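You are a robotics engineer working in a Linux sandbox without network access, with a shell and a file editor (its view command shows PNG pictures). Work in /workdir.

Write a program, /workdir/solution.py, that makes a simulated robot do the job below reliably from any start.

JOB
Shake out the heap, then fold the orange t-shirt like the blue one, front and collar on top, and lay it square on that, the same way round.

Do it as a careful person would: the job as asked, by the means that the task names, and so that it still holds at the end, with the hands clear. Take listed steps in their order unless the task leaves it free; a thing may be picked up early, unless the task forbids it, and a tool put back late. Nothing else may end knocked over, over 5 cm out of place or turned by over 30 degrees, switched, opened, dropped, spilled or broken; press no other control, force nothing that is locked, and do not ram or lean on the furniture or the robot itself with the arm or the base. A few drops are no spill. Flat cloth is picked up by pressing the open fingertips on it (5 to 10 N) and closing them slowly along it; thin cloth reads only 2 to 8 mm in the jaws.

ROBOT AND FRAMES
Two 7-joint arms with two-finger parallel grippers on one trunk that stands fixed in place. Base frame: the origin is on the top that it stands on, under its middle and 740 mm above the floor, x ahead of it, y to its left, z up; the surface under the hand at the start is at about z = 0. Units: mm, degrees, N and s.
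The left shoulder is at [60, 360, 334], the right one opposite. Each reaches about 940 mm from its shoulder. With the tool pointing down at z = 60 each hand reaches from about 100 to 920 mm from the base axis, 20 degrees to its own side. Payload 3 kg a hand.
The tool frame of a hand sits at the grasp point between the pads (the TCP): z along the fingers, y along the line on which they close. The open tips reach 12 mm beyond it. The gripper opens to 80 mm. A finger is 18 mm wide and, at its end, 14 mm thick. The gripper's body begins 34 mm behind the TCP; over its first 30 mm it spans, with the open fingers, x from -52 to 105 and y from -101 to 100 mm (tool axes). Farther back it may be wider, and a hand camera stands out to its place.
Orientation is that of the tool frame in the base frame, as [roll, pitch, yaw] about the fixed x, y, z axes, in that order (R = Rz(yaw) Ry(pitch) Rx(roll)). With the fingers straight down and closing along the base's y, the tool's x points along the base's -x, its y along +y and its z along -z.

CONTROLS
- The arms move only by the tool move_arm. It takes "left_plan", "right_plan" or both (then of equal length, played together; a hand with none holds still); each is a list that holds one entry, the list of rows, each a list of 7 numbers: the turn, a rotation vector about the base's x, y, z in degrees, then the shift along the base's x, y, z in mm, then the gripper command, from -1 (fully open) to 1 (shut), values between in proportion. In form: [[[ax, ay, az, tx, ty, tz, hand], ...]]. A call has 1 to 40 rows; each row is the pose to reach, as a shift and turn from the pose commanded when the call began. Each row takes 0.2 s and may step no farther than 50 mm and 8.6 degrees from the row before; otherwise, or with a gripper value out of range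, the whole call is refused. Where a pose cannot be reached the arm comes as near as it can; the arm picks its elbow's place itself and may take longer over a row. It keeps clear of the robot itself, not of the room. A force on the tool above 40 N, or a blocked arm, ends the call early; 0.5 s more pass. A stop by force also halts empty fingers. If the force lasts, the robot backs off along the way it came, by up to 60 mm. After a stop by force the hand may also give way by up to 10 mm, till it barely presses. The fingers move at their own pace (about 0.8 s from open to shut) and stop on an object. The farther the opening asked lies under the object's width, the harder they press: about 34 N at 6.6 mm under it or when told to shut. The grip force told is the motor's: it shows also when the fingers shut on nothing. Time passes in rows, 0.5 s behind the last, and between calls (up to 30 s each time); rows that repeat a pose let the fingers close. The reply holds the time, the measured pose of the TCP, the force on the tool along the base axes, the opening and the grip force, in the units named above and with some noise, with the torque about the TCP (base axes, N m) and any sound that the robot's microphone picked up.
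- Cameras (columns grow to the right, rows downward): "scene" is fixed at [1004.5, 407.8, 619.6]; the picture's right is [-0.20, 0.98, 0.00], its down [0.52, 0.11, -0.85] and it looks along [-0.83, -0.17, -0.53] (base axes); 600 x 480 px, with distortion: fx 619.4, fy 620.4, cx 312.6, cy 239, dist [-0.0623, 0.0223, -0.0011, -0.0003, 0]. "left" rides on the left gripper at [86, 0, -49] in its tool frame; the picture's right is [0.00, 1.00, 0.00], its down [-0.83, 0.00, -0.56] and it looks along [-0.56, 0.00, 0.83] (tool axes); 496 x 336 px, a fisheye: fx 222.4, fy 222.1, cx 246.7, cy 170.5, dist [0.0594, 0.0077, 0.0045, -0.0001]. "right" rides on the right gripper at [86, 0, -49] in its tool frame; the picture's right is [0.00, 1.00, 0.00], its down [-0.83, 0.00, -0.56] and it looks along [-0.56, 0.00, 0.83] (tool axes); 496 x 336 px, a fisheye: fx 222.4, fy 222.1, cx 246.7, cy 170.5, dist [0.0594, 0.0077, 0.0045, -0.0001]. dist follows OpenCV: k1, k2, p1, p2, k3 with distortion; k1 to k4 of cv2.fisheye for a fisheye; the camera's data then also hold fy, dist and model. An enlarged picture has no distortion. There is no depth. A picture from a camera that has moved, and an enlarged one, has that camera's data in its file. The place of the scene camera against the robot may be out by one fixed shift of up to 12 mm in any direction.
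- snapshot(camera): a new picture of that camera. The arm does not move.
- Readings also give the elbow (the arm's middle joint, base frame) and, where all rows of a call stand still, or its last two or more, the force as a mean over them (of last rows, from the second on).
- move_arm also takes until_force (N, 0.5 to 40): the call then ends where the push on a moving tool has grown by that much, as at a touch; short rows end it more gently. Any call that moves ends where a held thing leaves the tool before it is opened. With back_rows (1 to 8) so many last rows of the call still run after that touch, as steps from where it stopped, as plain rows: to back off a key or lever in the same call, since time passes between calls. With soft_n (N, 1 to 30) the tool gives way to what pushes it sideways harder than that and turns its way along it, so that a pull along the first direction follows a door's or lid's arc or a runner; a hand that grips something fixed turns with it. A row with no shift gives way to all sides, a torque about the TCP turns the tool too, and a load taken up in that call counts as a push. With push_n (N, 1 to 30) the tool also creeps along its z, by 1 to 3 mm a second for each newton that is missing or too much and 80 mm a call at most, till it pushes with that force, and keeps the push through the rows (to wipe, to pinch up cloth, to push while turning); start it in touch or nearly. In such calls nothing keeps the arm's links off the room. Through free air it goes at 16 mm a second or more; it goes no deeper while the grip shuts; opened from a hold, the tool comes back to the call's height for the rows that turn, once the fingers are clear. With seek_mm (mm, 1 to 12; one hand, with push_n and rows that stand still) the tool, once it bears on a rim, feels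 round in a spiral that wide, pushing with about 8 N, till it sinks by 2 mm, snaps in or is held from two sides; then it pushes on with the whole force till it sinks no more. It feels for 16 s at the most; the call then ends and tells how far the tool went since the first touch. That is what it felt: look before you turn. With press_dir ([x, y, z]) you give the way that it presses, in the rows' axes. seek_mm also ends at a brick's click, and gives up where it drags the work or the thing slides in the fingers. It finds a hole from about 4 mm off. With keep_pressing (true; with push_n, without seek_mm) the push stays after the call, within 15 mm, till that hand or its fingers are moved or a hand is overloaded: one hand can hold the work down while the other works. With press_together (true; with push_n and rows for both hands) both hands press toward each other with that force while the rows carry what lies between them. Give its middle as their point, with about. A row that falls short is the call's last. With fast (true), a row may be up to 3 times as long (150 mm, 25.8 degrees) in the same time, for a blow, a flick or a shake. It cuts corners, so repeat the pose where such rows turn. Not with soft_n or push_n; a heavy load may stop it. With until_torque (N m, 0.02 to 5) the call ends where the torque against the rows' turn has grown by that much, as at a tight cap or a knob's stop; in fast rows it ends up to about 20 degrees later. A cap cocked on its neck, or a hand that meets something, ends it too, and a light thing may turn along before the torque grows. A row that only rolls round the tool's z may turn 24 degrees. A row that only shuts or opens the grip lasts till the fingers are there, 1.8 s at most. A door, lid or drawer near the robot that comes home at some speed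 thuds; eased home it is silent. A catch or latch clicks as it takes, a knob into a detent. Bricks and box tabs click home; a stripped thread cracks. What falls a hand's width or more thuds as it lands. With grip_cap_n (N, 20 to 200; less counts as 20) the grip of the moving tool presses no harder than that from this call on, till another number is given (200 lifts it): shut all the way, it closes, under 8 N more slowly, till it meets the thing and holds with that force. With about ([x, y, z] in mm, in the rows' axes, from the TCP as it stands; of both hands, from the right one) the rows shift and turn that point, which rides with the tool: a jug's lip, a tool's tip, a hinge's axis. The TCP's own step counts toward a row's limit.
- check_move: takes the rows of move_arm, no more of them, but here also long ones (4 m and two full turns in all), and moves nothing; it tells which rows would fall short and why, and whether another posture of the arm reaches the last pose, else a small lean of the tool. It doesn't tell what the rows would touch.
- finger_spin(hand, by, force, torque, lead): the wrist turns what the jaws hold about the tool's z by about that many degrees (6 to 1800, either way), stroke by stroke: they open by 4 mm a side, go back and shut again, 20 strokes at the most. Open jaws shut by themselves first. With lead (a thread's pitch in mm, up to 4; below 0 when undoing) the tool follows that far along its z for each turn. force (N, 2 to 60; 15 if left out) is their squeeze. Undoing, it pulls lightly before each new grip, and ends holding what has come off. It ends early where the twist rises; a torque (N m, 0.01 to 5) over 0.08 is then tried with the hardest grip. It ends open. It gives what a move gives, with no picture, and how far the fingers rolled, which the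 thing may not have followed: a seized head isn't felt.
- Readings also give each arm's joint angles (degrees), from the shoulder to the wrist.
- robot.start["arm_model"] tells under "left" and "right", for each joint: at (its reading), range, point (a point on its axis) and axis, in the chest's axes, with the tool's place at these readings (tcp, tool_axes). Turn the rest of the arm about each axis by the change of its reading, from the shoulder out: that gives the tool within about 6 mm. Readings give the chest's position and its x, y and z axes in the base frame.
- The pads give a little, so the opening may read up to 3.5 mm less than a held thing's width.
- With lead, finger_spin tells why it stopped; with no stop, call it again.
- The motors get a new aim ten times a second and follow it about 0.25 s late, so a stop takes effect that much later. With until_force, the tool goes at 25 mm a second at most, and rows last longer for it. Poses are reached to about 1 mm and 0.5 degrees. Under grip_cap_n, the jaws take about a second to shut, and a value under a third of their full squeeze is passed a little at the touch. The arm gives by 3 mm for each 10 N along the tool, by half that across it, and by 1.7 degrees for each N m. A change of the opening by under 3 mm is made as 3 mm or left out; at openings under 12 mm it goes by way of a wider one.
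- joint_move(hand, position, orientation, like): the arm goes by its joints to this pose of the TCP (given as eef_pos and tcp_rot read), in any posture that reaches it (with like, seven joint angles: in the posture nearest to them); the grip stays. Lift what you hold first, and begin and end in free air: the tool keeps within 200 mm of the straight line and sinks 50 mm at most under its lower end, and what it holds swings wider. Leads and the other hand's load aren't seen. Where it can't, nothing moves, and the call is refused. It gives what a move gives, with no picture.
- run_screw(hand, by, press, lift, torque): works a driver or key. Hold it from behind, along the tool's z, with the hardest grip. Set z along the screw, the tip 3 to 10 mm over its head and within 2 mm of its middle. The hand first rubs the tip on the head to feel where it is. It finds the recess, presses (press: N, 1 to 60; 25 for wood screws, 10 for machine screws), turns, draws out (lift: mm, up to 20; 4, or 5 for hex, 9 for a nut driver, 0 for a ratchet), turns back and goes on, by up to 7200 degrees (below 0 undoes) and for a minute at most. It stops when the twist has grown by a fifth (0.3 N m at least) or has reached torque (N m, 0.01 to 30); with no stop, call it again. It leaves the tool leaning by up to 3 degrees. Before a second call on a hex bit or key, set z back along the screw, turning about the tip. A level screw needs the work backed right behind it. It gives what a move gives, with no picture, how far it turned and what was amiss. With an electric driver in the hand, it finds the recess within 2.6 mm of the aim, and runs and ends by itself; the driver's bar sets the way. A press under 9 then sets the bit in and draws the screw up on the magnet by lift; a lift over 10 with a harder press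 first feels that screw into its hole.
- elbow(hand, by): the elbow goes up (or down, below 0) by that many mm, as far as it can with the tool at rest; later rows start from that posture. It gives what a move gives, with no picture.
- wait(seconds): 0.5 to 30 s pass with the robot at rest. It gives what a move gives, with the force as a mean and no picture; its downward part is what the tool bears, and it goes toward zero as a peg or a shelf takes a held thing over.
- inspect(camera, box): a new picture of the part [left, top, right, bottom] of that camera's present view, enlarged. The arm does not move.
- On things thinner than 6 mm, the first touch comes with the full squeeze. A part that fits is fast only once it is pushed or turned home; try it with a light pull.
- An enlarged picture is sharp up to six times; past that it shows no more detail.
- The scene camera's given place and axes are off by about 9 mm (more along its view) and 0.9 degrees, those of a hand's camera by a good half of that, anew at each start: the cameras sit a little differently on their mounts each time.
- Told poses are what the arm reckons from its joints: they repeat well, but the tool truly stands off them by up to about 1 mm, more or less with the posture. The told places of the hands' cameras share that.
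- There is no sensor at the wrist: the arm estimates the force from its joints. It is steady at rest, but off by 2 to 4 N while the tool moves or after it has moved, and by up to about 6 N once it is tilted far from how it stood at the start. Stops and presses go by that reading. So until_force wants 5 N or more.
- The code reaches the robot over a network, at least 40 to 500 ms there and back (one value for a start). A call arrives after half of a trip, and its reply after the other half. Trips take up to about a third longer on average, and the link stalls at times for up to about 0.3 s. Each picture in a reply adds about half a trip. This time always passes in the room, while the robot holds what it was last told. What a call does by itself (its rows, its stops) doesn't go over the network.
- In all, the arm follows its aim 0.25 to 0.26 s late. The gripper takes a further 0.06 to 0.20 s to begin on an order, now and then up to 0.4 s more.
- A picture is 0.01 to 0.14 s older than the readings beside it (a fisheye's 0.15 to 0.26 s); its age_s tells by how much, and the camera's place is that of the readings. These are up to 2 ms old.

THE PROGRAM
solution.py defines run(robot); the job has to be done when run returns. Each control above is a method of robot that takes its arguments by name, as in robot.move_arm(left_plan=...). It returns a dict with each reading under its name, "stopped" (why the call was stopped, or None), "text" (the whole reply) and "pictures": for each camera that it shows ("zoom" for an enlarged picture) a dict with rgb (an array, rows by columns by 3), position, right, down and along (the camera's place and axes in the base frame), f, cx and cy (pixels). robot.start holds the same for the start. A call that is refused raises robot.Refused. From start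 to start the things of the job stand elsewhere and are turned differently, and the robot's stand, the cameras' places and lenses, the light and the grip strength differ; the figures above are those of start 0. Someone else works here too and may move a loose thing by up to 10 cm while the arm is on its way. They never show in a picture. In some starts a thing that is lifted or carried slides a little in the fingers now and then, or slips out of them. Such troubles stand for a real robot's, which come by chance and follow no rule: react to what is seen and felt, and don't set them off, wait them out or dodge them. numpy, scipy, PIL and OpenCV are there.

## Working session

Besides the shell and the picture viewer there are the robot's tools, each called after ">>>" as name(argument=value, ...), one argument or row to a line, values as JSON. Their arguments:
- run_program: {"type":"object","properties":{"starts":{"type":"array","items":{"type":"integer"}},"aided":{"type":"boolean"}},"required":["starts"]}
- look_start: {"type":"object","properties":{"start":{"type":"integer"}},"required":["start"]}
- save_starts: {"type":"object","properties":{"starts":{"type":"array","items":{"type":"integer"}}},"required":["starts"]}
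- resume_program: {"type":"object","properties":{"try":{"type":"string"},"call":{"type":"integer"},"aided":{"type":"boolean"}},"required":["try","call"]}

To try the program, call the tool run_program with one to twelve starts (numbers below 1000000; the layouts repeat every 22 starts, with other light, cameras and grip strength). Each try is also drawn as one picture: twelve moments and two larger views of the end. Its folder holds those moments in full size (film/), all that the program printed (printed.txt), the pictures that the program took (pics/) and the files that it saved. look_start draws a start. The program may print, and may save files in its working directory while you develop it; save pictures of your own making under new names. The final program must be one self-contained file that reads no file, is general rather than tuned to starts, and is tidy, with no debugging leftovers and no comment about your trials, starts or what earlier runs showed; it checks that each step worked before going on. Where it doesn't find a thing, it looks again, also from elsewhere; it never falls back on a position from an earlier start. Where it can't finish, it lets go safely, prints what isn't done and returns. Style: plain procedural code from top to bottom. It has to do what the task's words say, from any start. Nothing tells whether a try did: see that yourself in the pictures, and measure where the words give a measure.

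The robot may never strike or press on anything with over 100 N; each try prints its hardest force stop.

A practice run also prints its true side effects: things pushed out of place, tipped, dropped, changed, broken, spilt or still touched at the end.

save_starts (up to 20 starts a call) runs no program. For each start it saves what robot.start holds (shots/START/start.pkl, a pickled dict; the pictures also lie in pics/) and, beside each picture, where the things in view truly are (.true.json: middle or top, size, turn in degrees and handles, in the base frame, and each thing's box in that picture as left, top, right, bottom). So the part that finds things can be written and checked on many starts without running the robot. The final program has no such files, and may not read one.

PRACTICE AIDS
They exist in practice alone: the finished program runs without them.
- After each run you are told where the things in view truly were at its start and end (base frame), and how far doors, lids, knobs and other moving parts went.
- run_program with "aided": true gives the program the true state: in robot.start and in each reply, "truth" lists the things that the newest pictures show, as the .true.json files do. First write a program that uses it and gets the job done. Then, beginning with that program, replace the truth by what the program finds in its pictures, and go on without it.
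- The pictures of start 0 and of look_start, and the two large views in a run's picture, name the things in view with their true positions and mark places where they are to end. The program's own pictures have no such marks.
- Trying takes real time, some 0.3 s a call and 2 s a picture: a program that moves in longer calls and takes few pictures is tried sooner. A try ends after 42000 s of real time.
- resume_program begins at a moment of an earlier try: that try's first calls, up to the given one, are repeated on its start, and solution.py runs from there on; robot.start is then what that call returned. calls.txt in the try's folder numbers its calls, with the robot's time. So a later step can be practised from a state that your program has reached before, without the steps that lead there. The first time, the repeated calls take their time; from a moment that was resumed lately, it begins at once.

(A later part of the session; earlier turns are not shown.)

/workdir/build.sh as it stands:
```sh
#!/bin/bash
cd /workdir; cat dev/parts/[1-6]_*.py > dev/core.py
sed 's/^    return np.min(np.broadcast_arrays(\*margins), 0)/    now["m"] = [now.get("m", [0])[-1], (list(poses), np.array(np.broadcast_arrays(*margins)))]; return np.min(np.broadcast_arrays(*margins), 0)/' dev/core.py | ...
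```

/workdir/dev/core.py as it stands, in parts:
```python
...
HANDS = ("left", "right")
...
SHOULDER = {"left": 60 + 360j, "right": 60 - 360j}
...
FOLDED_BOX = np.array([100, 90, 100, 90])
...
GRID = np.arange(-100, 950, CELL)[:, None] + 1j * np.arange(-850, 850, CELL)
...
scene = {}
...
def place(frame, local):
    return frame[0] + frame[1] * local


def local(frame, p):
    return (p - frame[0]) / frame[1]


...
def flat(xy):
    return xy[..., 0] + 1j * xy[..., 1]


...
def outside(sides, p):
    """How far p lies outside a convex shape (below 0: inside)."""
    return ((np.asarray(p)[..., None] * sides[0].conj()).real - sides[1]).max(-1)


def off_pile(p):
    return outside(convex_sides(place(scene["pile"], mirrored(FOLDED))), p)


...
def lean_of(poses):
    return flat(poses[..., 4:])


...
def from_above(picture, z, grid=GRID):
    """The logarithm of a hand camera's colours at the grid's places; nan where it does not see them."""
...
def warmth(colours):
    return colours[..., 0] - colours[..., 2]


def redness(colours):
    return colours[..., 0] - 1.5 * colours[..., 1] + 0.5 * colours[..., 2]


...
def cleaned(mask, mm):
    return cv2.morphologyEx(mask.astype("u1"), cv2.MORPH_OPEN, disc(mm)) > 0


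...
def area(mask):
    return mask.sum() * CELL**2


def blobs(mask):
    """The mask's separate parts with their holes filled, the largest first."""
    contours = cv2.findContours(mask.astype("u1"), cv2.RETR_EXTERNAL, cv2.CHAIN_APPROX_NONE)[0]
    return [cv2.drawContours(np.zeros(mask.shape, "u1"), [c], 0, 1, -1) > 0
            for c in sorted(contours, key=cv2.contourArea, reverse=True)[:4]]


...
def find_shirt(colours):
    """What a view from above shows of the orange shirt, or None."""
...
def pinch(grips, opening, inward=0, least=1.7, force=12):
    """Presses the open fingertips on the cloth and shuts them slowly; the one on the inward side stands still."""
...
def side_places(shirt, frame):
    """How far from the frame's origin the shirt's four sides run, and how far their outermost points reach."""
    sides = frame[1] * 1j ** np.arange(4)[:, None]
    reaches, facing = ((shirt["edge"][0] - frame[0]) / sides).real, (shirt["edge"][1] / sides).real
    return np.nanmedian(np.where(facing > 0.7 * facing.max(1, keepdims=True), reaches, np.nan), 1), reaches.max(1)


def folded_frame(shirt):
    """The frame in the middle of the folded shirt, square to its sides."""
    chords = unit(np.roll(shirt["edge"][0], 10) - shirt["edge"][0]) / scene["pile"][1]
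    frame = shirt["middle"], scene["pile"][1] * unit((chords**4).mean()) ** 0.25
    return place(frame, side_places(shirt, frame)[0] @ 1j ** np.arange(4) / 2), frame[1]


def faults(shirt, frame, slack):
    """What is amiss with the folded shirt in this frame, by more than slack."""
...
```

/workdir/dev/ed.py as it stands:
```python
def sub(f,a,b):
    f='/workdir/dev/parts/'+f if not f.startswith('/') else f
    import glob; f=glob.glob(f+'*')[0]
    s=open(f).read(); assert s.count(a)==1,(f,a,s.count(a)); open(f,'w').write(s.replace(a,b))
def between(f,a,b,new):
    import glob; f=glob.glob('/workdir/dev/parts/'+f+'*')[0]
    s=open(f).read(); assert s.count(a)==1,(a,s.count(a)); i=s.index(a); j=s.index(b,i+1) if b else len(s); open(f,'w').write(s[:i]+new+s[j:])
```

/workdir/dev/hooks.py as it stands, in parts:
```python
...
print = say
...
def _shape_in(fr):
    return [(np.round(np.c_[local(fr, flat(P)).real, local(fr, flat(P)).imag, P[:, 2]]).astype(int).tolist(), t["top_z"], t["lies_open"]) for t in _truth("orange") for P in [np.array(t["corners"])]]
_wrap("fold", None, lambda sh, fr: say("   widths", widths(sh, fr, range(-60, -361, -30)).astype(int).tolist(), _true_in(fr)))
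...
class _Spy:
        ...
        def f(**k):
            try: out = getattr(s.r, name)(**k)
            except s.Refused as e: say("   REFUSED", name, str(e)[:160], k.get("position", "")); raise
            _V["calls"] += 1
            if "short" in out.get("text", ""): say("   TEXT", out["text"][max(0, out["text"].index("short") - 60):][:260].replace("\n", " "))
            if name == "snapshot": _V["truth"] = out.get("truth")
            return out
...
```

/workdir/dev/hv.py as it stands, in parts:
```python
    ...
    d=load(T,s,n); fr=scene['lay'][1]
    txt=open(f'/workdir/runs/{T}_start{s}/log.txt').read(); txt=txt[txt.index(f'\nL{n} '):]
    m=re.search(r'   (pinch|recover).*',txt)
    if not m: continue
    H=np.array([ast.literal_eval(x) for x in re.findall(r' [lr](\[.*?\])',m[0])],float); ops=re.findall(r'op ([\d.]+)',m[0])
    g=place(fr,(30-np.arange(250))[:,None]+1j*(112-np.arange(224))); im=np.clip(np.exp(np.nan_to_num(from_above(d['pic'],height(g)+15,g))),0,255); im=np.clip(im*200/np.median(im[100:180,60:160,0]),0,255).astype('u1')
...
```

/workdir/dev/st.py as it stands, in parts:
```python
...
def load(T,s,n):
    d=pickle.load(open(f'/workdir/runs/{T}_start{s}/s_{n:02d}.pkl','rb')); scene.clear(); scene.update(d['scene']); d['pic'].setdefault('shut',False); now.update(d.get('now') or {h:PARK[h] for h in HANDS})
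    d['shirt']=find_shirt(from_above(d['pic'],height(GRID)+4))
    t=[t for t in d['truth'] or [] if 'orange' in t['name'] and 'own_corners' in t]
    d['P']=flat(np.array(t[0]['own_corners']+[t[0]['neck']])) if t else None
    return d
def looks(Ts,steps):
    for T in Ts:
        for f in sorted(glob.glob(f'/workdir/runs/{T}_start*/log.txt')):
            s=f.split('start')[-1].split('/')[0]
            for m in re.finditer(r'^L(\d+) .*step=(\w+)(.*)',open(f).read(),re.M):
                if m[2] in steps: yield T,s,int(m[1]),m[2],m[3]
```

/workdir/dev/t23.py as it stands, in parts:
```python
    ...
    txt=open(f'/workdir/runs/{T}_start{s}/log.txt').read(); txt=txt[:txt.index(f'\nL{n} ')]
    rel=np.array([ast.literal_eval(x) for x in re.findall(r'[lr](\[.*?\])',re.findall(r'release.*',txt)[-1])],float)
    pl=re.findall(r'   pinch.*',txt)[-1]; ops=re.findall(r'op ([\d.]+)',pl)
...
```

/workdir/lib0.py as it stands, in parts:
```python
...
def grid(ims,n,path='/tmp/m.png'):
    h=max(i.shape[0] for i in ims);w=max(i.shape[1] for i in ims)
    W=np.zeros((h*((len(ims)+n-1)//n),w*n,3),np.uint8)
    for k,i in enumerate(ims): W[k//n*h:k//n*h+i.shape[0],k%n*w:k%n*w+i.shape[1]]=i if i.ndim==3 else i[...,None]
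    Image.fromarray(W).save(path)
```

```bash
cd /workdir && sed -n 60,100p runs/069_start1277/calls.txt | cut -c1-330; ls runs/069_start1277 runs/069_start1277/film | head -80 | tr '\n' ' '; tail -12 runs/069_start1277/log.txt | cut -c1-200
```

```text
60 133.3 s joint_move
61 134.7 s move_arm
62 138.9 s move_arm
63 140.7 s move_arm
64 143.2 s joint_move
65 144.5 s wait
66 144.8 s snapshot
67 148.4 s joint_move
68 149.8 s wait
69 150.1 s snapshot
70 154.7 s joint_move
71 156.2 s move_arm
72 159.7 s move_arm
73 161.3 s move_arm
74 163.6 s joint_move
75 164.9 s wait
76 165.2 s snapshot
77 166.7 s wait
78 169.5 s joint_move
79 170.8 s wait
80 171.2 s snapshot
81 175.4 s joint_move
82 176.8 s move_arm
83 180.3 s move_arm
84 182.1 s move_arm
85 184.3 s joint_move
86 185.6 s wait
87 185.9 s snapshot
88 187.4 s wait
89 189.5 s joint_move
90 190.8 s wait
91 191.2 s snapshot
92 194.9 s joint_move
93 196.3 s move_arm
94 199.4 s move_arm
95 201.0 s move_arm
96 203.2 s joint_move
97 204.5 s wait
98 204.8 s snapshot
99 206.9 s joint_move
100 208.3 s wait
runs/069_start1277: calls.txt film film.png log.txt m_03.pkl m_04.pkl m_11.pkl m_12.pkl m_15.pkl m_16.pkl pics printed.txt s_01.pkl s_02.pkl s_05.pkl s_06.pkl s_07.pkl s_08.pkl s_09.pkl s_10.pkl s_13.pkl s_14.pkl s_17.pkl s_18.pkl s_19.pkl s_20.pkl s_21.pkl s_22.pkl s_23.pkl s_24.pkl s_25.pkl solution.py v_01.png v_02.png v_03.png v_04.png v_05.png v_06.png v_07.png v_08.png v_09.png v_10.png v_11.png v_12.png v_13.png v_14.png v_15.png v_16.png v_17.png v_18.png v_19.png v_20.png v_21.png v_22.png v_23.png v_24.png v_25.png  runs/069_start1277/film: 00_0s.png 01_29s.png 02_60s.png 03_90s.png 04_124s.png 05_160s.png 06_201s.png 07_253s.png 08_315s.png 09_416s.png 10_515s.png 11_622s.png    wrist off right [358.0, -196.0, 20.0, 96.0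, -2.0, 22.0, 80.0] [23.0, 17.9, 7.0, 153.1, -51.6, 28.5, -15.8]
   pile (362,-291)@-172 [([361.0, -292.0, 30.0], 98.0), ([356.0, -293.0, 10.0], 98.0)]
   pushed t=596 c=271 goal (492,-277)@-174 thought (362,-291)@-172 l[460, 570, 340, -50, 0, 0] op 33.8 r[399, -246, 443, 60, 11, 19] op 80.0
   pile (362,-291)@-172 [([361.0, -292.0, 30.0], 98.0), ([356.0, -293.0, 10.0], 98.0)]
   blue at (361,-292) [98.0]
L25 t=604 c=275 real=4927 step=pushed mid (225,27) area 57 print 1219 whole True held []
   fit 70 0.97 (323,20)@-5
   flat hem
   pile (365,-309)@-169 [([364.0, -310.0, 30.0], 101.0), ([359.0, -312.0, 10.0], 101.0)]
   pushed t=622 c=283 goal (492,-277)@-172 thought (365,-309)@-169 l[460, 570, 340, -50, 0, 0] op 33.8 r[402, -262, 442, 60, 11, 19] op 80.0
time limit
end t=622 c=283 real=4944
```

```bash
cd /workdir && python dev/t7.py 2>&1 | cut -c1-250
```

```text
0 (534-1j) -134  -> (534-1j) -134  neck (525+15j) 0 355 cost 160 ON hem 18.0 20.0 22.0 waist 49 flip 39.0 l-180/12r0/0:21 r180/12l0/0:23 0.4s 0.2s
1 (186-559j) 148 r-122/34/0 r-122/34/6 r-122/34/12 -> (468-262j) 148 r58/22/0 r58/47/0 neck (466-266j) -45 355 cost 345 ON hem 5.0 5.0 7.0 waist 29 flip 35.0 r135/0l-45/0:12 r-45/20l-45/0:8 0.4s 0.4s
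2 (313-495j) 133 r43/14/10 r43/14/18 -> (559-207j) 133 r43/22/0 r43/22/0 neck (527+142j) 23 370 cost 55  hem 17.0 17.0 17.0 waist 40 flip 35.0 l22/20r22/0:22 l-158/0r22/0:12 0.4s 0.3s
3 (393+16j) -119 r-29/14/0 -> (474-11j) -119 r-29/22/0 neck (465+0j) 0 355 cost 732 ON hem -7.0 4.0 11.0 waist 49 flip 28.0 l0/20r0/0:0 r0/20l0/0:0 0.4s 1.4s
4 (626+109j) -140  -> (626+109j) -140  neck (616+104j) 15 400 cost 69 ON hem 27.0 27.0 27.0 waist 49 flip 37.0 l-165/12r15/0:27 l-165/12r15/0:27 0.5s 0.2s
5 (513-10j) -142  -> (513-10j) -142  neck (510+0j) 0 400 cost 125 ON hem 17.0 22.0 22.0 waist 49 flip 56.0 l0/20r0/0:25 r0/20l0/0:25 0.4s 0.2s
6 (512-5j) -124 l-124/22/0 -> (589+117j) -124 l56/22/0 neck (571+132j) 23 385 cost 180 ON hem 22.0 27.0 27.0 waist 49 flip 34.0 l-158/12r22/0:27 l-158/12r22/0:27 0.5s 0.2s
7 (431+0j) -137 r43/14/0 l-137/22/0 -> (520+55j) -137 l43/22/0 neck (522+52j) 7 400 cost 120 ON hem 16.0 19.0 22.0 waist 49 flip 45.0 l8/20r8/0:22 r8/20l-172/0:26 0.4s 0.2s
8 (543+169j) -129 l-129/22/0 -> (558+197j) -129 l51/22/0 neck (531+200j) 30 400 cost 115 ON hem 20.0 27.0 27.0 waist 35 flip 37.0 l-150/12r30/0:21 l-150/12r30/0:27 0.4s 0.2s
9 (420+41j) -153 l-153/22/2 -> (522+122j) -153 l27/22/0 neck (513+136j) 23 355 cost 227 ON hem 17.0 17.0 17.0 waist 35 flip 40.0 l22/20r22/0:26 l-158/0r22/0:10 0.4s 0.2s
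10 (581+296j) -96 l84/22/0 -> (542+169j) -118 l-118/22/0 neck (546-200j) -30 400 cost 143  hem 25.0 27.0 27.0 waist 40 flip 31.0 r150/0l-30/0:12 r150/0l-30/0:11 0.4s 0.1s
11 (602+98j) -129  -> (602+98j) -129  neck (585+108j) 23 400 cost 117 ON hem 22.0 24.0 27.0 waist 49 flip 38.0 l-158/12r22/0:27 l-158/12r22/0:27 0.4s 0.2s
12 (415+56j) -127 l-127/22/0 -> (512+142j) -127 l53/22/0 neck (498+136j) 23 355 cost 146 ON hem 9.0 12.0 13.0 waist 33 flip 39.0 l22/20r22/0:19 l-158/12r22/0:27 0.5s 0.2s
14 (488-22j) -135 l-135/22/0 -> (551+39j) -135 l45/22/0 neck (537+37j) 7 400 cost 105 ON hem 22.0 22.0 22.0 waist 49 flip 39.0 l-172/12r8/0:25 r8/20l-172/0:27 0.4s 0.2s
15 (463+74j) -138 l-138/22/0 -> (535+169j) -138 l42/22/0 neck (507+177j) 30 355 cost 134 ON hem 22.0 17.0 23.0 waist 34 flip 43.0 l30/20r30/0:24 l-150/12r30/0:27 0.5s 0.3s
17 (365-537j) 136 r46/14/0 r46/14/0 -> (569-217j) 136 r46/22/0 r46/22/0 neck (537+147j) 30 355 cost 46  hem 20.0 18.0 17.0 waist 49 flip 39.0 l-150/12r30/0:23 l-150/0r30/0:17 0.4s 0.1s
19 (525-6j) -131 l-131/22/0 -> (572+75j) -131 l49/22/0 neck (556+89j) 15 400 cost 103 ON hem 22.0 22.0 22.0 waist 49 flip 35.0 l-165/12r15/0:25 l-165/12r15/0:27 0.4s 0.2s
```

View /tmp/m.png

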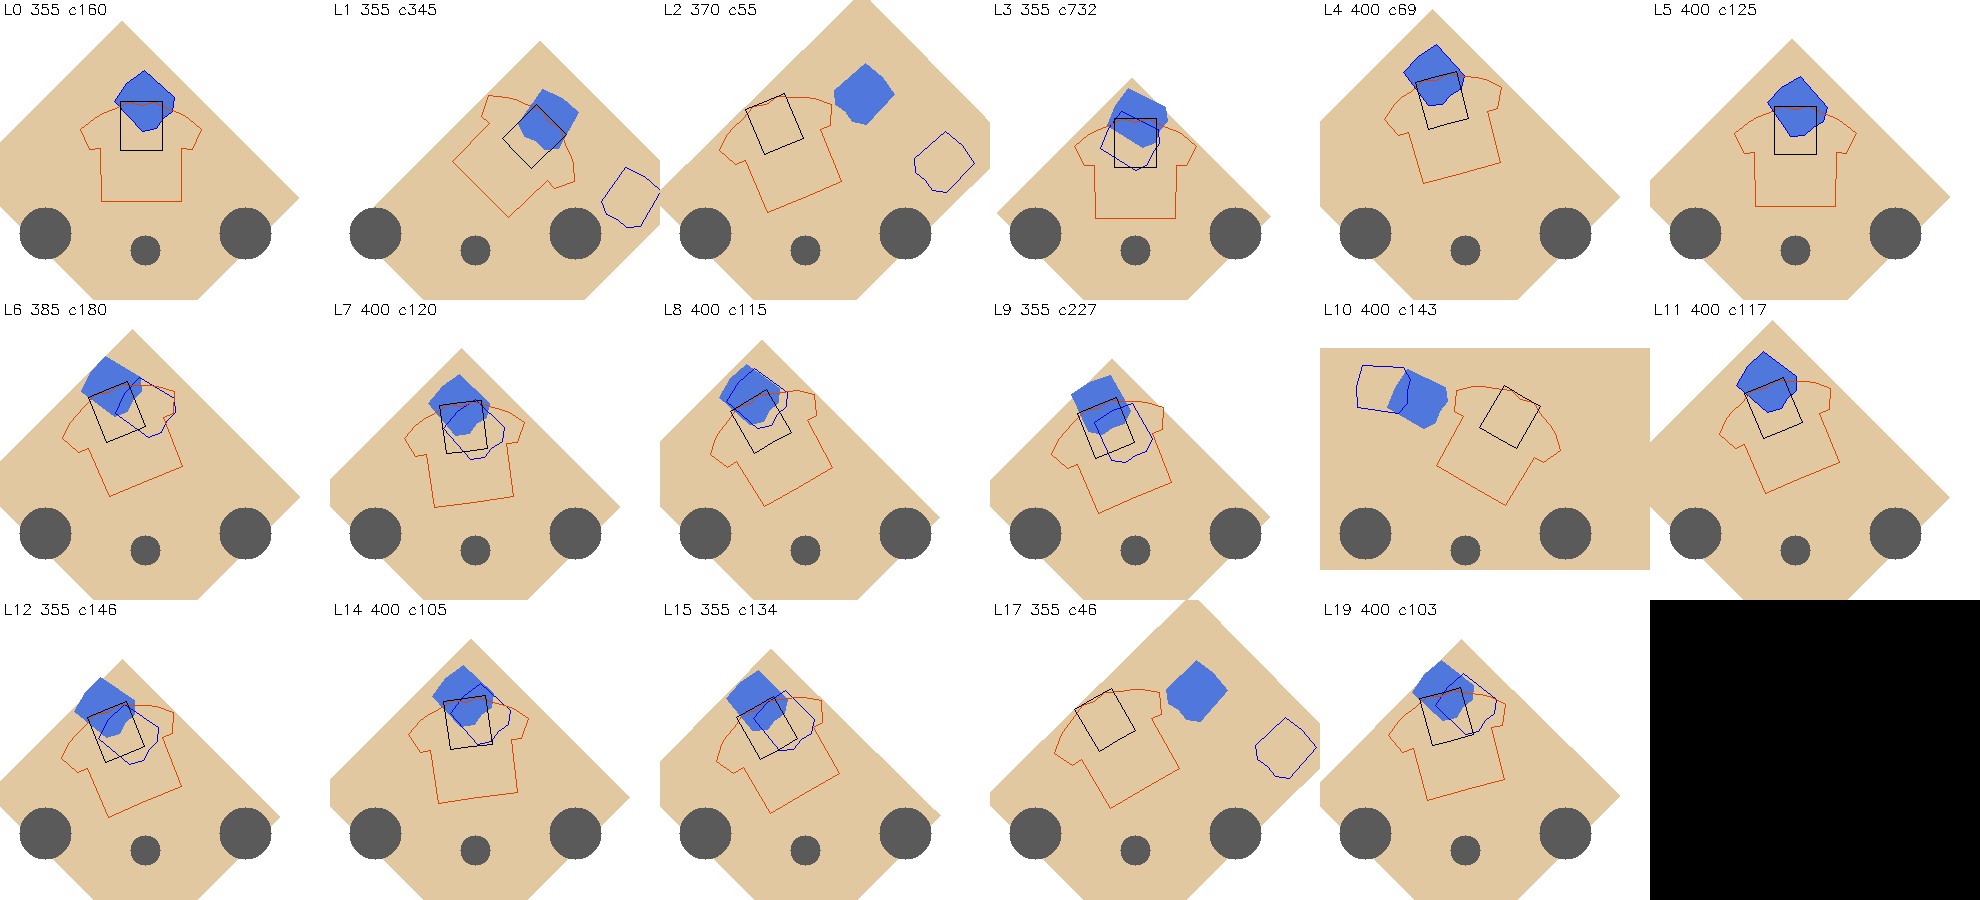

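View /workdir/runs/069_start1277/film/05_160s.png

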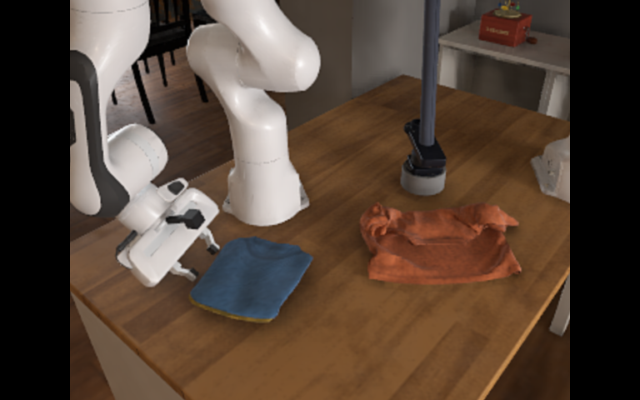

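```bash
cd /workdir && python dev/t23.py 067,068,069 2>&1 | cut -c1-220
```

```text
1232 on 42 neck -1 hem [-23. -24.] top [np.float64(-3.0), np.float64(-12.0)] fold [-183. -184.] turn 50 ops 4.6 4.2 | hands -71 tilt -0 edges [ 97  86 106  75] fold-hand -35 daisy (-37+3j) ang 4
1234 on 0 neck -3 hem [  6. -12.] top [np.float64(-7.0), np.float64(-1.0)] fold [-178. -183.] turn -84 ops 8.2 7.0 | hands -70 tilt 11 edges [ 80  74 107  89] fold-hand -36 daisy (-57+1j) ang -4
1236 on 42 neck -4 hem [7. 3.] top [np.float64(4.0), np.float64(4.0)] fold [-174. -174.] turn 27 ops 6.7 8.1 | hands -66 tilt 5 edges [ 72 101 104  66] fold-hand -38 daisy (-51+11j) ang 9
1245 on 43 neck -2 hem [-14. -22.] top [np.float64(-1.0), np.float64(-8.0)] fold [-177. -180.] turn 36 ops 6.8 6.3 | hands -70 tilt -0 edges [ 92  89 105  86] fold-hand -36 daisy (-35-8j) ang 3
1248 on 43 neck 6 hem [ -5. -18.] top [np.float64(-14.0), np.float64(-4.0)] fold [-170. -179.] turn 17 ops 6.4 3.7 | hands -67 tilt -0 edges [100  85  95  86] fold-hand -27 daisy (-26+7j) ang 2
1257 on 42 neck -1 hem [ -5. -80.] top [np.float64(-3.0), np.float64(-14.0)] fold [-173. -164.] turn 61 ops 6.1 7.2 | hands -67 tilt -0 edges [87 81 92 74] fold-hand -25 daisy (-45-8j) ang -1
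1261 on 42 neck 2 hem [0. 9.] top [np.float64(5.0), np.float64(-7.0)] fold [-160. -166.] turn 41 ops 6.9 3.6 | hands -65 tilt -22 edges [104  79  86  86] fold-hand -21 daisy (-14+4j) ang -3
1263 on 42 neck -9 hem [18.  1.] top [np.float64(9.0), np.float64(14.0)] fold [-159. -173.] turn 29 ops 5.2 6.7 | hands -66 tilt -0 edges [ 78  85 106  77] fold-hand -40 daisy (-57+0j) ang 3
1264 on 0 neck -6 hem [33. 29.] top [np.float64(31.0), np.float64(39.0)] fold [-166. -173.] turn 93 ops 7.3 7.3 | hands -67 tilt 8 edges [ 69  95 119  82] fold-hand -51 daisy (-81+0j) ang 5
1271 on 0 neck -3 hem [42. 24.] top [np.float64(1.0), np.float64(31.0)] fold [-163. -169.] turn -75 ops 7.3 7.8 | hands -65 tilt 1 edges [ 64  67 112  93] fold-hand -47 daisy (-75+11j) ang -16
1279 on 41 neck -3 hem [-61. -62.] top [np.float64(-13.0), np.float64(-6.0)] fold [-172. -154.] turn 61 ops 7.0 4.0 | hands -69 tilt -24 edges [112  80  91  85] fold-hand -22 daisy (-12+4j) ang -6
1282 on 40 neck -6 hem [ 3. 18.] top [np.float64(15.0), np.float64(7.0)] fold [-165. -171.] turn 30 ops 6.1 4.1 | hands -71 tilt -6 edges [81 90 97 85] fold-hand -27 daisy (-50-3j) ang -3
1282 on 40 neck -3 hem [-13.  14.] top [np.float64(11.0), np.float64(0.0)] fold [-167. -172.] turn 33 ops 6.4 4.9 | hands -72 tilt -3 edges [84 89 72 85] fold-hand 1 daisy (-40+5j) ang 0
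1284 on 41 neck -5 hem [-4.  1.] top [np.float64(7.0), np.float64(9.0)] fold [-164. -177.] turn 25 ops 5.1 7.5 | hands -72 tilt -5 edges [ 72  89 115  77] fold-hand -43 daisy (-58+10j) ang 8
1286 on 0 neck -4 hem [ -9. -18.] top [np.float64(-2.0), np.float64(-4.0)] fold [-188. -192.] turn 94 ops 7.0 7.2 | hands -76 tilt -7 edges [ 82  95 105  71] fold-hand -29 daisy (-49+10j) ang 8
1288 on 41 neck 5 hem [-21. -20.] top [np.float64(-10.0), np.float64(-4.0)] fold [-178. -182.] turn 32 ops 6.2 7.4 | hands -77 tilt -13 edges [98 91 86 79] fold-hand -9 daisy (-29+6j) ang 2
1291 on 41 neck -4 hem [-16.  -7.] top [np.float64(7.0), np.float64(-9.0)] fold [-179. -177.] turn 34 ops 4.0 6.3 | hands -76 tilt -9 edges [ 91  87 105  74] fold-hand -29 daisy (-43+11j) ang 6
1293 on 0 neck -10 hem [6. 6.] top [np.float64(6.0), np.float64(0.0)] fold [-186. -192.] turn -75 ops 6.8 7.2 | hands -75 tilt 5 edges [ 66  69 117 102] fold-hand -42 daisy (-72-18j) ang -11
1293 on 39 neck -8 hem [ -66. -105.] top [np.float64(-12.0), np.float64(-19.0)] fold [-174. -173.] turn -11 ops 7.7 8.9 | hands -73 tilt 8 edges [ 53  87 125  99] fold-hand -52 daisy (-78-1j) ang -11
1294 on 41 neck -5 hem [-20. -13.] top [np.float64(-7.0), np.float64(-4.0)] fold [-175. -170.] turn 32 ops 6.9 5.3 | hands -74 tilt -13 edges [ 88  83 110  84] fold-hand -37 daisy (-35+8j) ang -1
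1295 on 41 neck -5 hem [ -5. -13.] top [np.float64(-15.0), np.float64(3.0)] fold [-173. -163.] turn 49 ops 4.0 4.3 | hands -75 tilt -9 edges [103  69  66  72] fold-hand 9 daisy (-27+14j) ang -8
1295 on 41 neck -2 hem [-10.  -4.] top [np.float64(0.0), np.float64(-7.0)] fold [-171. -158.] turn 58 ops 6.2 3.6 | hands -70 tilt -10 edges [100  82  80  86] fold-hand -11 daisy (-30-8j) ang -17
```

```bash
cd /workdir && cp -r dev/parts dev/parts_069 && cat > /tmp/a.py <<'E'
exec(open('/workdir/dev/st.py').read())
sys.path.insert(0,'/workdir'); from lib0 import grid
IM=[]
for T,s,n in (('069',1282,11),('069',1291,28),('069',1295,10),('069',1295,21),('068',1257,12)):
    d=load(T,s,n); z=scene['pile_top']+18; pic=d['pic']
    col=from_above(pic,z); sh=find_shirt(col)
    e=np.array(pic['position']); hit=flat(e)+(GRID-flat(e))*e[2]/(e[2]-z)
    floor=(outside(scene['table'],hit)>8)&np.isfinite(col[...,0])&(abs(GRID-scene['pile'][0])<200)
    inner=(off_pile(GRID)<-30)&sh['mask']&(warmth(col)>0.7)
    wood=(outside(scene['table'],hit)<-8)&np.isfinite(col[...,0])&(off_pile(GRID)>40)&(abs(GRID-scene['pile'][0])<250)
    for nm,m in (('floor',floor),('shirt',inner),('wood',wood)):
        c=cv2.GaussianBlur(col,(0,0),.7)[m]; print(s,nm,*[np.percentile(f,[2,50,98]).round(2) for f in (redness(c),warmth(c),c[:,0])])
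    g=scene['pile'][0]+(170-np.arange(340))[:,None]+1j*(170-np.arange(340)); im=np.clip(np.exp(np.nan_to_num(from_above(pic,z,g)))*1.3,0,255).astype('u1')
    for p in sh['edge'][0]:
        q=170+170j-(p-scene['pile'][0]); cv2.circle(im,(int(q.imag),int(q.real)),1,(0,255,0))
    im[abs(outside(scene['table'],flat(e)+(g-flat(e))*e[2]/(e[2]-z)))<.6]=255
    IM.append(im)
grid(IM,5)
E
python /tmp/a.py
```

```text
1282 floor [-0.23  0.18  0.53] [-0.15  0.95  1.16] [3.98 4.49 4.93]
1282 shirt [0.25 0.4  0.43] [0.79 1.2  1.39] [4.31 4.6  4.95]
1282 wood [0.1  0.13 0.17] [0.82 0.98 1.09] [4.26 4.49 4.78]
1291 floor [-0.18  0.23  0.56] [-0.03  1.02  1.15] [4.25 4.68 5.2 ]
1291 shirt [0.25 0.44 0.46] [0.77 1.28 1.42] [4.44 4.73 5.03]
1291 wood [0.15 0.17 0.21] [0.94 1.03 1.11] [4.43 4.69 4.84]
1295 floor [-0.22  0.18  0.51] [-0.05  1.02  1.35] [4.12 4.5  5.07]
1295 shirt [0.07 0.39 0.41] [0.76 1.32 1.46] [4.5  4.73 4.96]
1295 wood [nan nan nan] [nan nan nan] [nan nan nan]
1295 floor [-0.21  0.18  0.52] [-0.05  1.02  1.33] [4.14 4.51 5.07]
1295 shirt [0.05 0.39 0.41] [0.74 1.28 1.38] [4.6  4.77 5.02]
1295 wood [nan nan nan] [nan nan nan] [nan nan nan]
1257 floor [-0.21  0.14  0.42] [-0.09  0.79  1.02] [4.09 4.53 5.03]
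1257 shirt [0.27 0.35 0.37] [0.76 1.04 1.14] [4.5  4.64 4.76]
1257 wood [nan nan nan] [nan nan nan] [nan nan nan]
```

View /tmp/m.png

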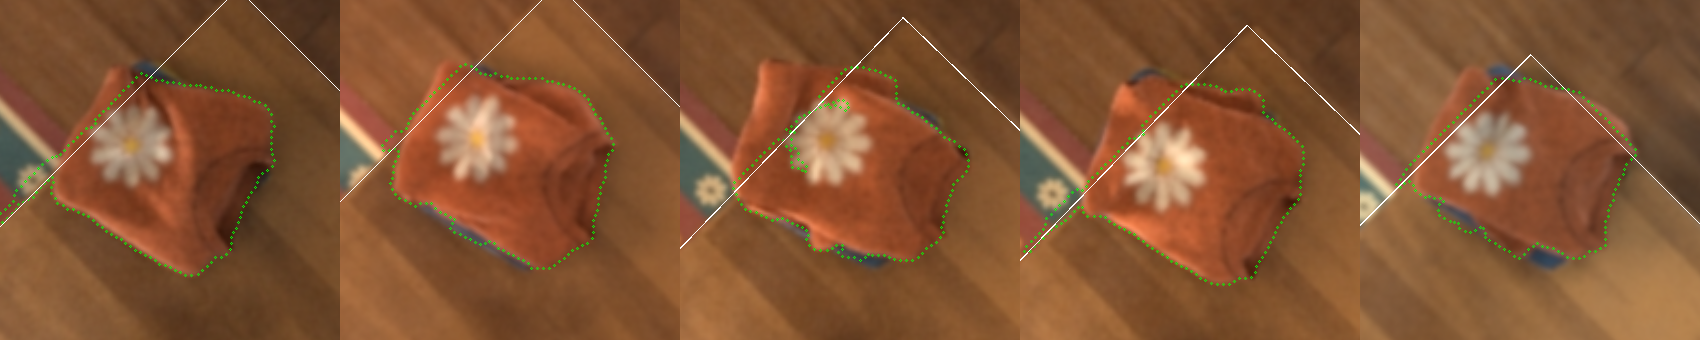

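```bash
cd /workdir && cat > /tmp/e.py <<'E'
exec(open('/workdir/dev/ed.py').read())
between('3_','def find_shirt(colours):','    parts = blobs(orange)','''def find_shirt(colours):
    """What a view from above shows of the orange shirt, or None. Where the floor may show, only a clear orange counts."""
    beyond = outside(scene["table"], GRID)
    on_table = ((beyond < -3) | (off_pile(GRID) < 45)) & (abs(GRID) > 70)
    for h in HANDS:
        on_table &= abs(GRID - SHOULDER[h]) > 105
    red, warm = (cv2.GaussianBlur(tint(colours), (0, 0), 0.7) for tint in (redness, warmth))
    wood = on_table & (warm > 0.5) & (red < 0.27)
    if area(wood) < 5000:
        return None
    scene["wood"] = np.median(red[wood])
    clear = (red > scene["wood"] + 0.16) & (warm > np.median(warm[wood]) + 0.05)
    orange = cleaned(on_table & (red > scene["wood"] + 0.125) & (warm > red + 0.33) & (clear | (beyond < -25)), 2.5)
''')
E
python /tmp/e.py && ./build.sh && cat > dev/t26.py <<'E'
# packets: outline, measures, truth
exec(open('/workdir/dev/st.py').read())
import ast
sys.path.insert(0,'/workdir'); from lib0 import grid
IM=[]
for T,s,n,step,rest in looks(sys.argv[1].split(','),('folded',)):
    d=load(T,s,n); pile=scene['pile']; z=scene['pile_top']+18
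    sh=find_shirt(from_above(d['pic'],z)); fr=folded_frame(sh); runs,reach=side_places(sh,fr)
    txt=open(f'/workdir/runs/{T}_start{s}/log.txt').read(); txt=txt[:txt.index(f'\nL{n} ')]
    rel=np.array([ast.literal_eval(x) for x in re.findall(r'[lr](\[.*?\])',re.findall(r'release.*',txt)[-1])],float)
    ops=re.findall(r'op ([\d.]+)',re.findall(r'   pinch.*',txt)[-1]); ops2=re.findall(r'op ([\d.]+)',re.findall(r'release.*',txt)[-1])
    t=[t for t in d['truth'] or [] if 'orange' in t['name']]; C=flat(np.array(t[0]['corners'])) if t else np.zeros(4)
    L=lean_of(rel)/pile[1]
    print(s,n,'tilt',*L.real.round().astype(int),'roll',*abs(L.imag).round().astype(int),'op',*ops,'>',*ops2,'size',*(reach[:2]+reach[2:]).round().astype(int),'true',*abs(np.diff(C))[:2].round().astype(int),t and (t[0]['top_z'],t[0]['lies_open']),'jut',*(reach-runs).round().astype(int),'edges',*(side_places(sh,pile)[1]-FOLDED_BOX).round().astype(int),[f.split()[-1] for f in faults(sh,fr,0)])
    g=place(pile,(140-np.arange(280))[:,None]+1j*(125-np.arange(250))); im=np.clip(np.exp(np.nan_to_num(from_above(d['pic'],z,g)))*1.3,0,255).astype('u1')
    for q in 140+125j-local(pile,sh['edge'][0]): cv2.circle(im,(int(q.imag),int(q.real)),0,(0,255,0))
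    cv2.rectangle(im,(35,40),(215,240),(255,255,255),1); IM.append(cv2.putText(im,f"{s}:{n} {L.real[0]:.0f},{L.real[1]:.0f} {' '.join(ops)}",(3,14),0,.5,(255,255,255),1))
grid(IM,int(sys.argv[2]) if len(sys.argv)>2 else 6)
E
python dev/t26.py 067,068,069
```

```text
1464 dev/core.py
1232 10 tilt 0 0 roll 13 10 op 4.6 4.2 > 4.4 4.0 size 213 181 true 135 194 (88.0, 0.27) jut 8 7 4 14 edges 1 9 8 -6 []
1234 15 tilt 22 0 roll 6 10 op 8.2 7.0 > 7.4 6.7 size 195 176 true 165 163 (80.0, 0.27) jut 7 6 3 6 edges -14 -9 12 7 []
1236 10 tilt 0 10 roll 10 9 op 6.7 8.1 > 6.4 7.6 size 191 176 true 149 165 (88.0, 0.26) jut 9 5 4 3 edges -14 22 6 -7 ['askew', 'edges']
1245 10 tilt 0 -1 roll 6 10 op 6.8 6.3 > 6.6 6.1 size 209 187 true 181 179 (78.0, 0.3) jut 9 4 2 7 edges 4 5 7 3 []
1248 15 tilt 0 0 roll 10 10 op 6.4 3.7 > 6.2 3.6 size 203 195 true 169 187 (81.0, 0.29) jut 6 14 3 12 edges 8 9 -4 6 []
1257 12 tilt 0 0 roll 16 16 op 6.1 7.2 > 5.3 6.5 size 206 168 true 129 200 (86.0, 0.26) jut 9 6 4 14 edges 0 -6 8 -7 []
1261 10 tilt -24 -20 roll 10 12 op 6.9 3.6 > 6.3 2.0 size 207 188 true 196 156 (82.0, 0.28) jut 11 11 8 10 edges 16 -1 -5 7 []
1263 11 tilt 0 0 roll 6 10 op 5.2 6.7 > 5.2 6.3 size 189 181 true 129 164 (81.0, 0.25) jut 8 9 3 11 edges -12 6 5 -5 []
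1264 10 tilt 0 16 roll 10 9 op 7.3 7.3 > 6.7 6.4 size 205 198 true 177 186 (78.0, 0.28) jut 11 12 5 12 edges -12 16 24 -3 ['place', 'edges']
1271 12 tilt 26 -24 roll 10 10 op 7.3 7.8 > 7.0 7.0 size 201 178 true 178 153 (81.0, 0.27) jut 16 9 7 3 edges -1 -5 29 15 ['place', 'askew', 'edges']
1279 18 tilt -24 -24 roll 16 15 op 7.0 4.0 > 15.5 14.7 size 221 196 true 156 168 (87.0, 0.3) jut 11 26 10 5 edges 28 9 -7 9 ['out', 'edges']
1282 11 tilt -24 12 roll 13 0 op 6.1 4.1 > 14.8 14.8 size 196 189 true 140 165 (78.0, 0.27) jut 8 10 6 7 edges -7 14 3 -3 []
1282 27 tilt -24 18 roll 13 0 op 6.4 4.9 > 15.4 15.4 size 202 182 true 150 178 (81.0, 0.27) jut 7 7 6 8 edges -3 6 10 -3 []
1284 10 tilt -24 13 roll 10 4 op 5.1 7.5 > 15.0 15.0 size 199 191 true 149 164 (86.0, 0.27) jut 11 14 4 14 edges -11 15 22 -3 ['edges']
1286 14 tilt -24 10 roll 13 0 op 7.0 7.2 > 14.6 15.5 size 201 177 true 175 168 (84.0, 0.27) jut 8 3 6 7 edges -7 15 7 -3 []
1288 17 tilt -24 -3 roll 10 7 op 6.2 7.4 > 14.8 14.8 size 210 188 true 141 184 (85.0, 0.29) jut 9 9 3 12 edges 10 15 5 -8 []
1291 28 tilt -24 7 roll 10 4 op 4.0 6.3 > 14.9 14.9 size 211 183 true 139 173 (83.0, 0.27) jut 11 14 5 6 edges 5 12 9 -9 []
1293 12 tilt 34 -24 roll 9 10 op 6.8 7.2 > 15.4 15.5 size 194 175 true 171 172 (74.0, 0.28) jut 9 2 4 3 edges -24 -12 30 22 ['askew', 'edges']
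1293 28 tilt 40 -24 roll 4 16 op 7.7 8.9 > 15.2 15.5 size 190 199 true 188 143 (80.0, 0.29) jut 7 3 3 7 edges -34 8 39 22 ['askew', 'edges']
1294 20 tilt -24 -3 roll 10 6 op 6.9 5.3 > 15.2 15.0 size 211 190 true 141 188 (90.0, 0.28) jut 9 8 2 14 edges -1 -1 12 11 []
1295 10 tilt -24 6 roll 13 1 op 4.0 4.3 > 14.7 15.1 size 228 189 true 151 173 (83.0, 0.3) jut 6 22 7 14 edges 11 11 22 -3 ["one's", 'out', 'edges']
1295 21 tilt -24 5 roll 16 1 op 6.2 3.6 > 15.2 15.1 size 209 193 true 145 187 (85.0, 0.29) jut 8 21 8 8 edges 12 7 -3 8 ['out']
```

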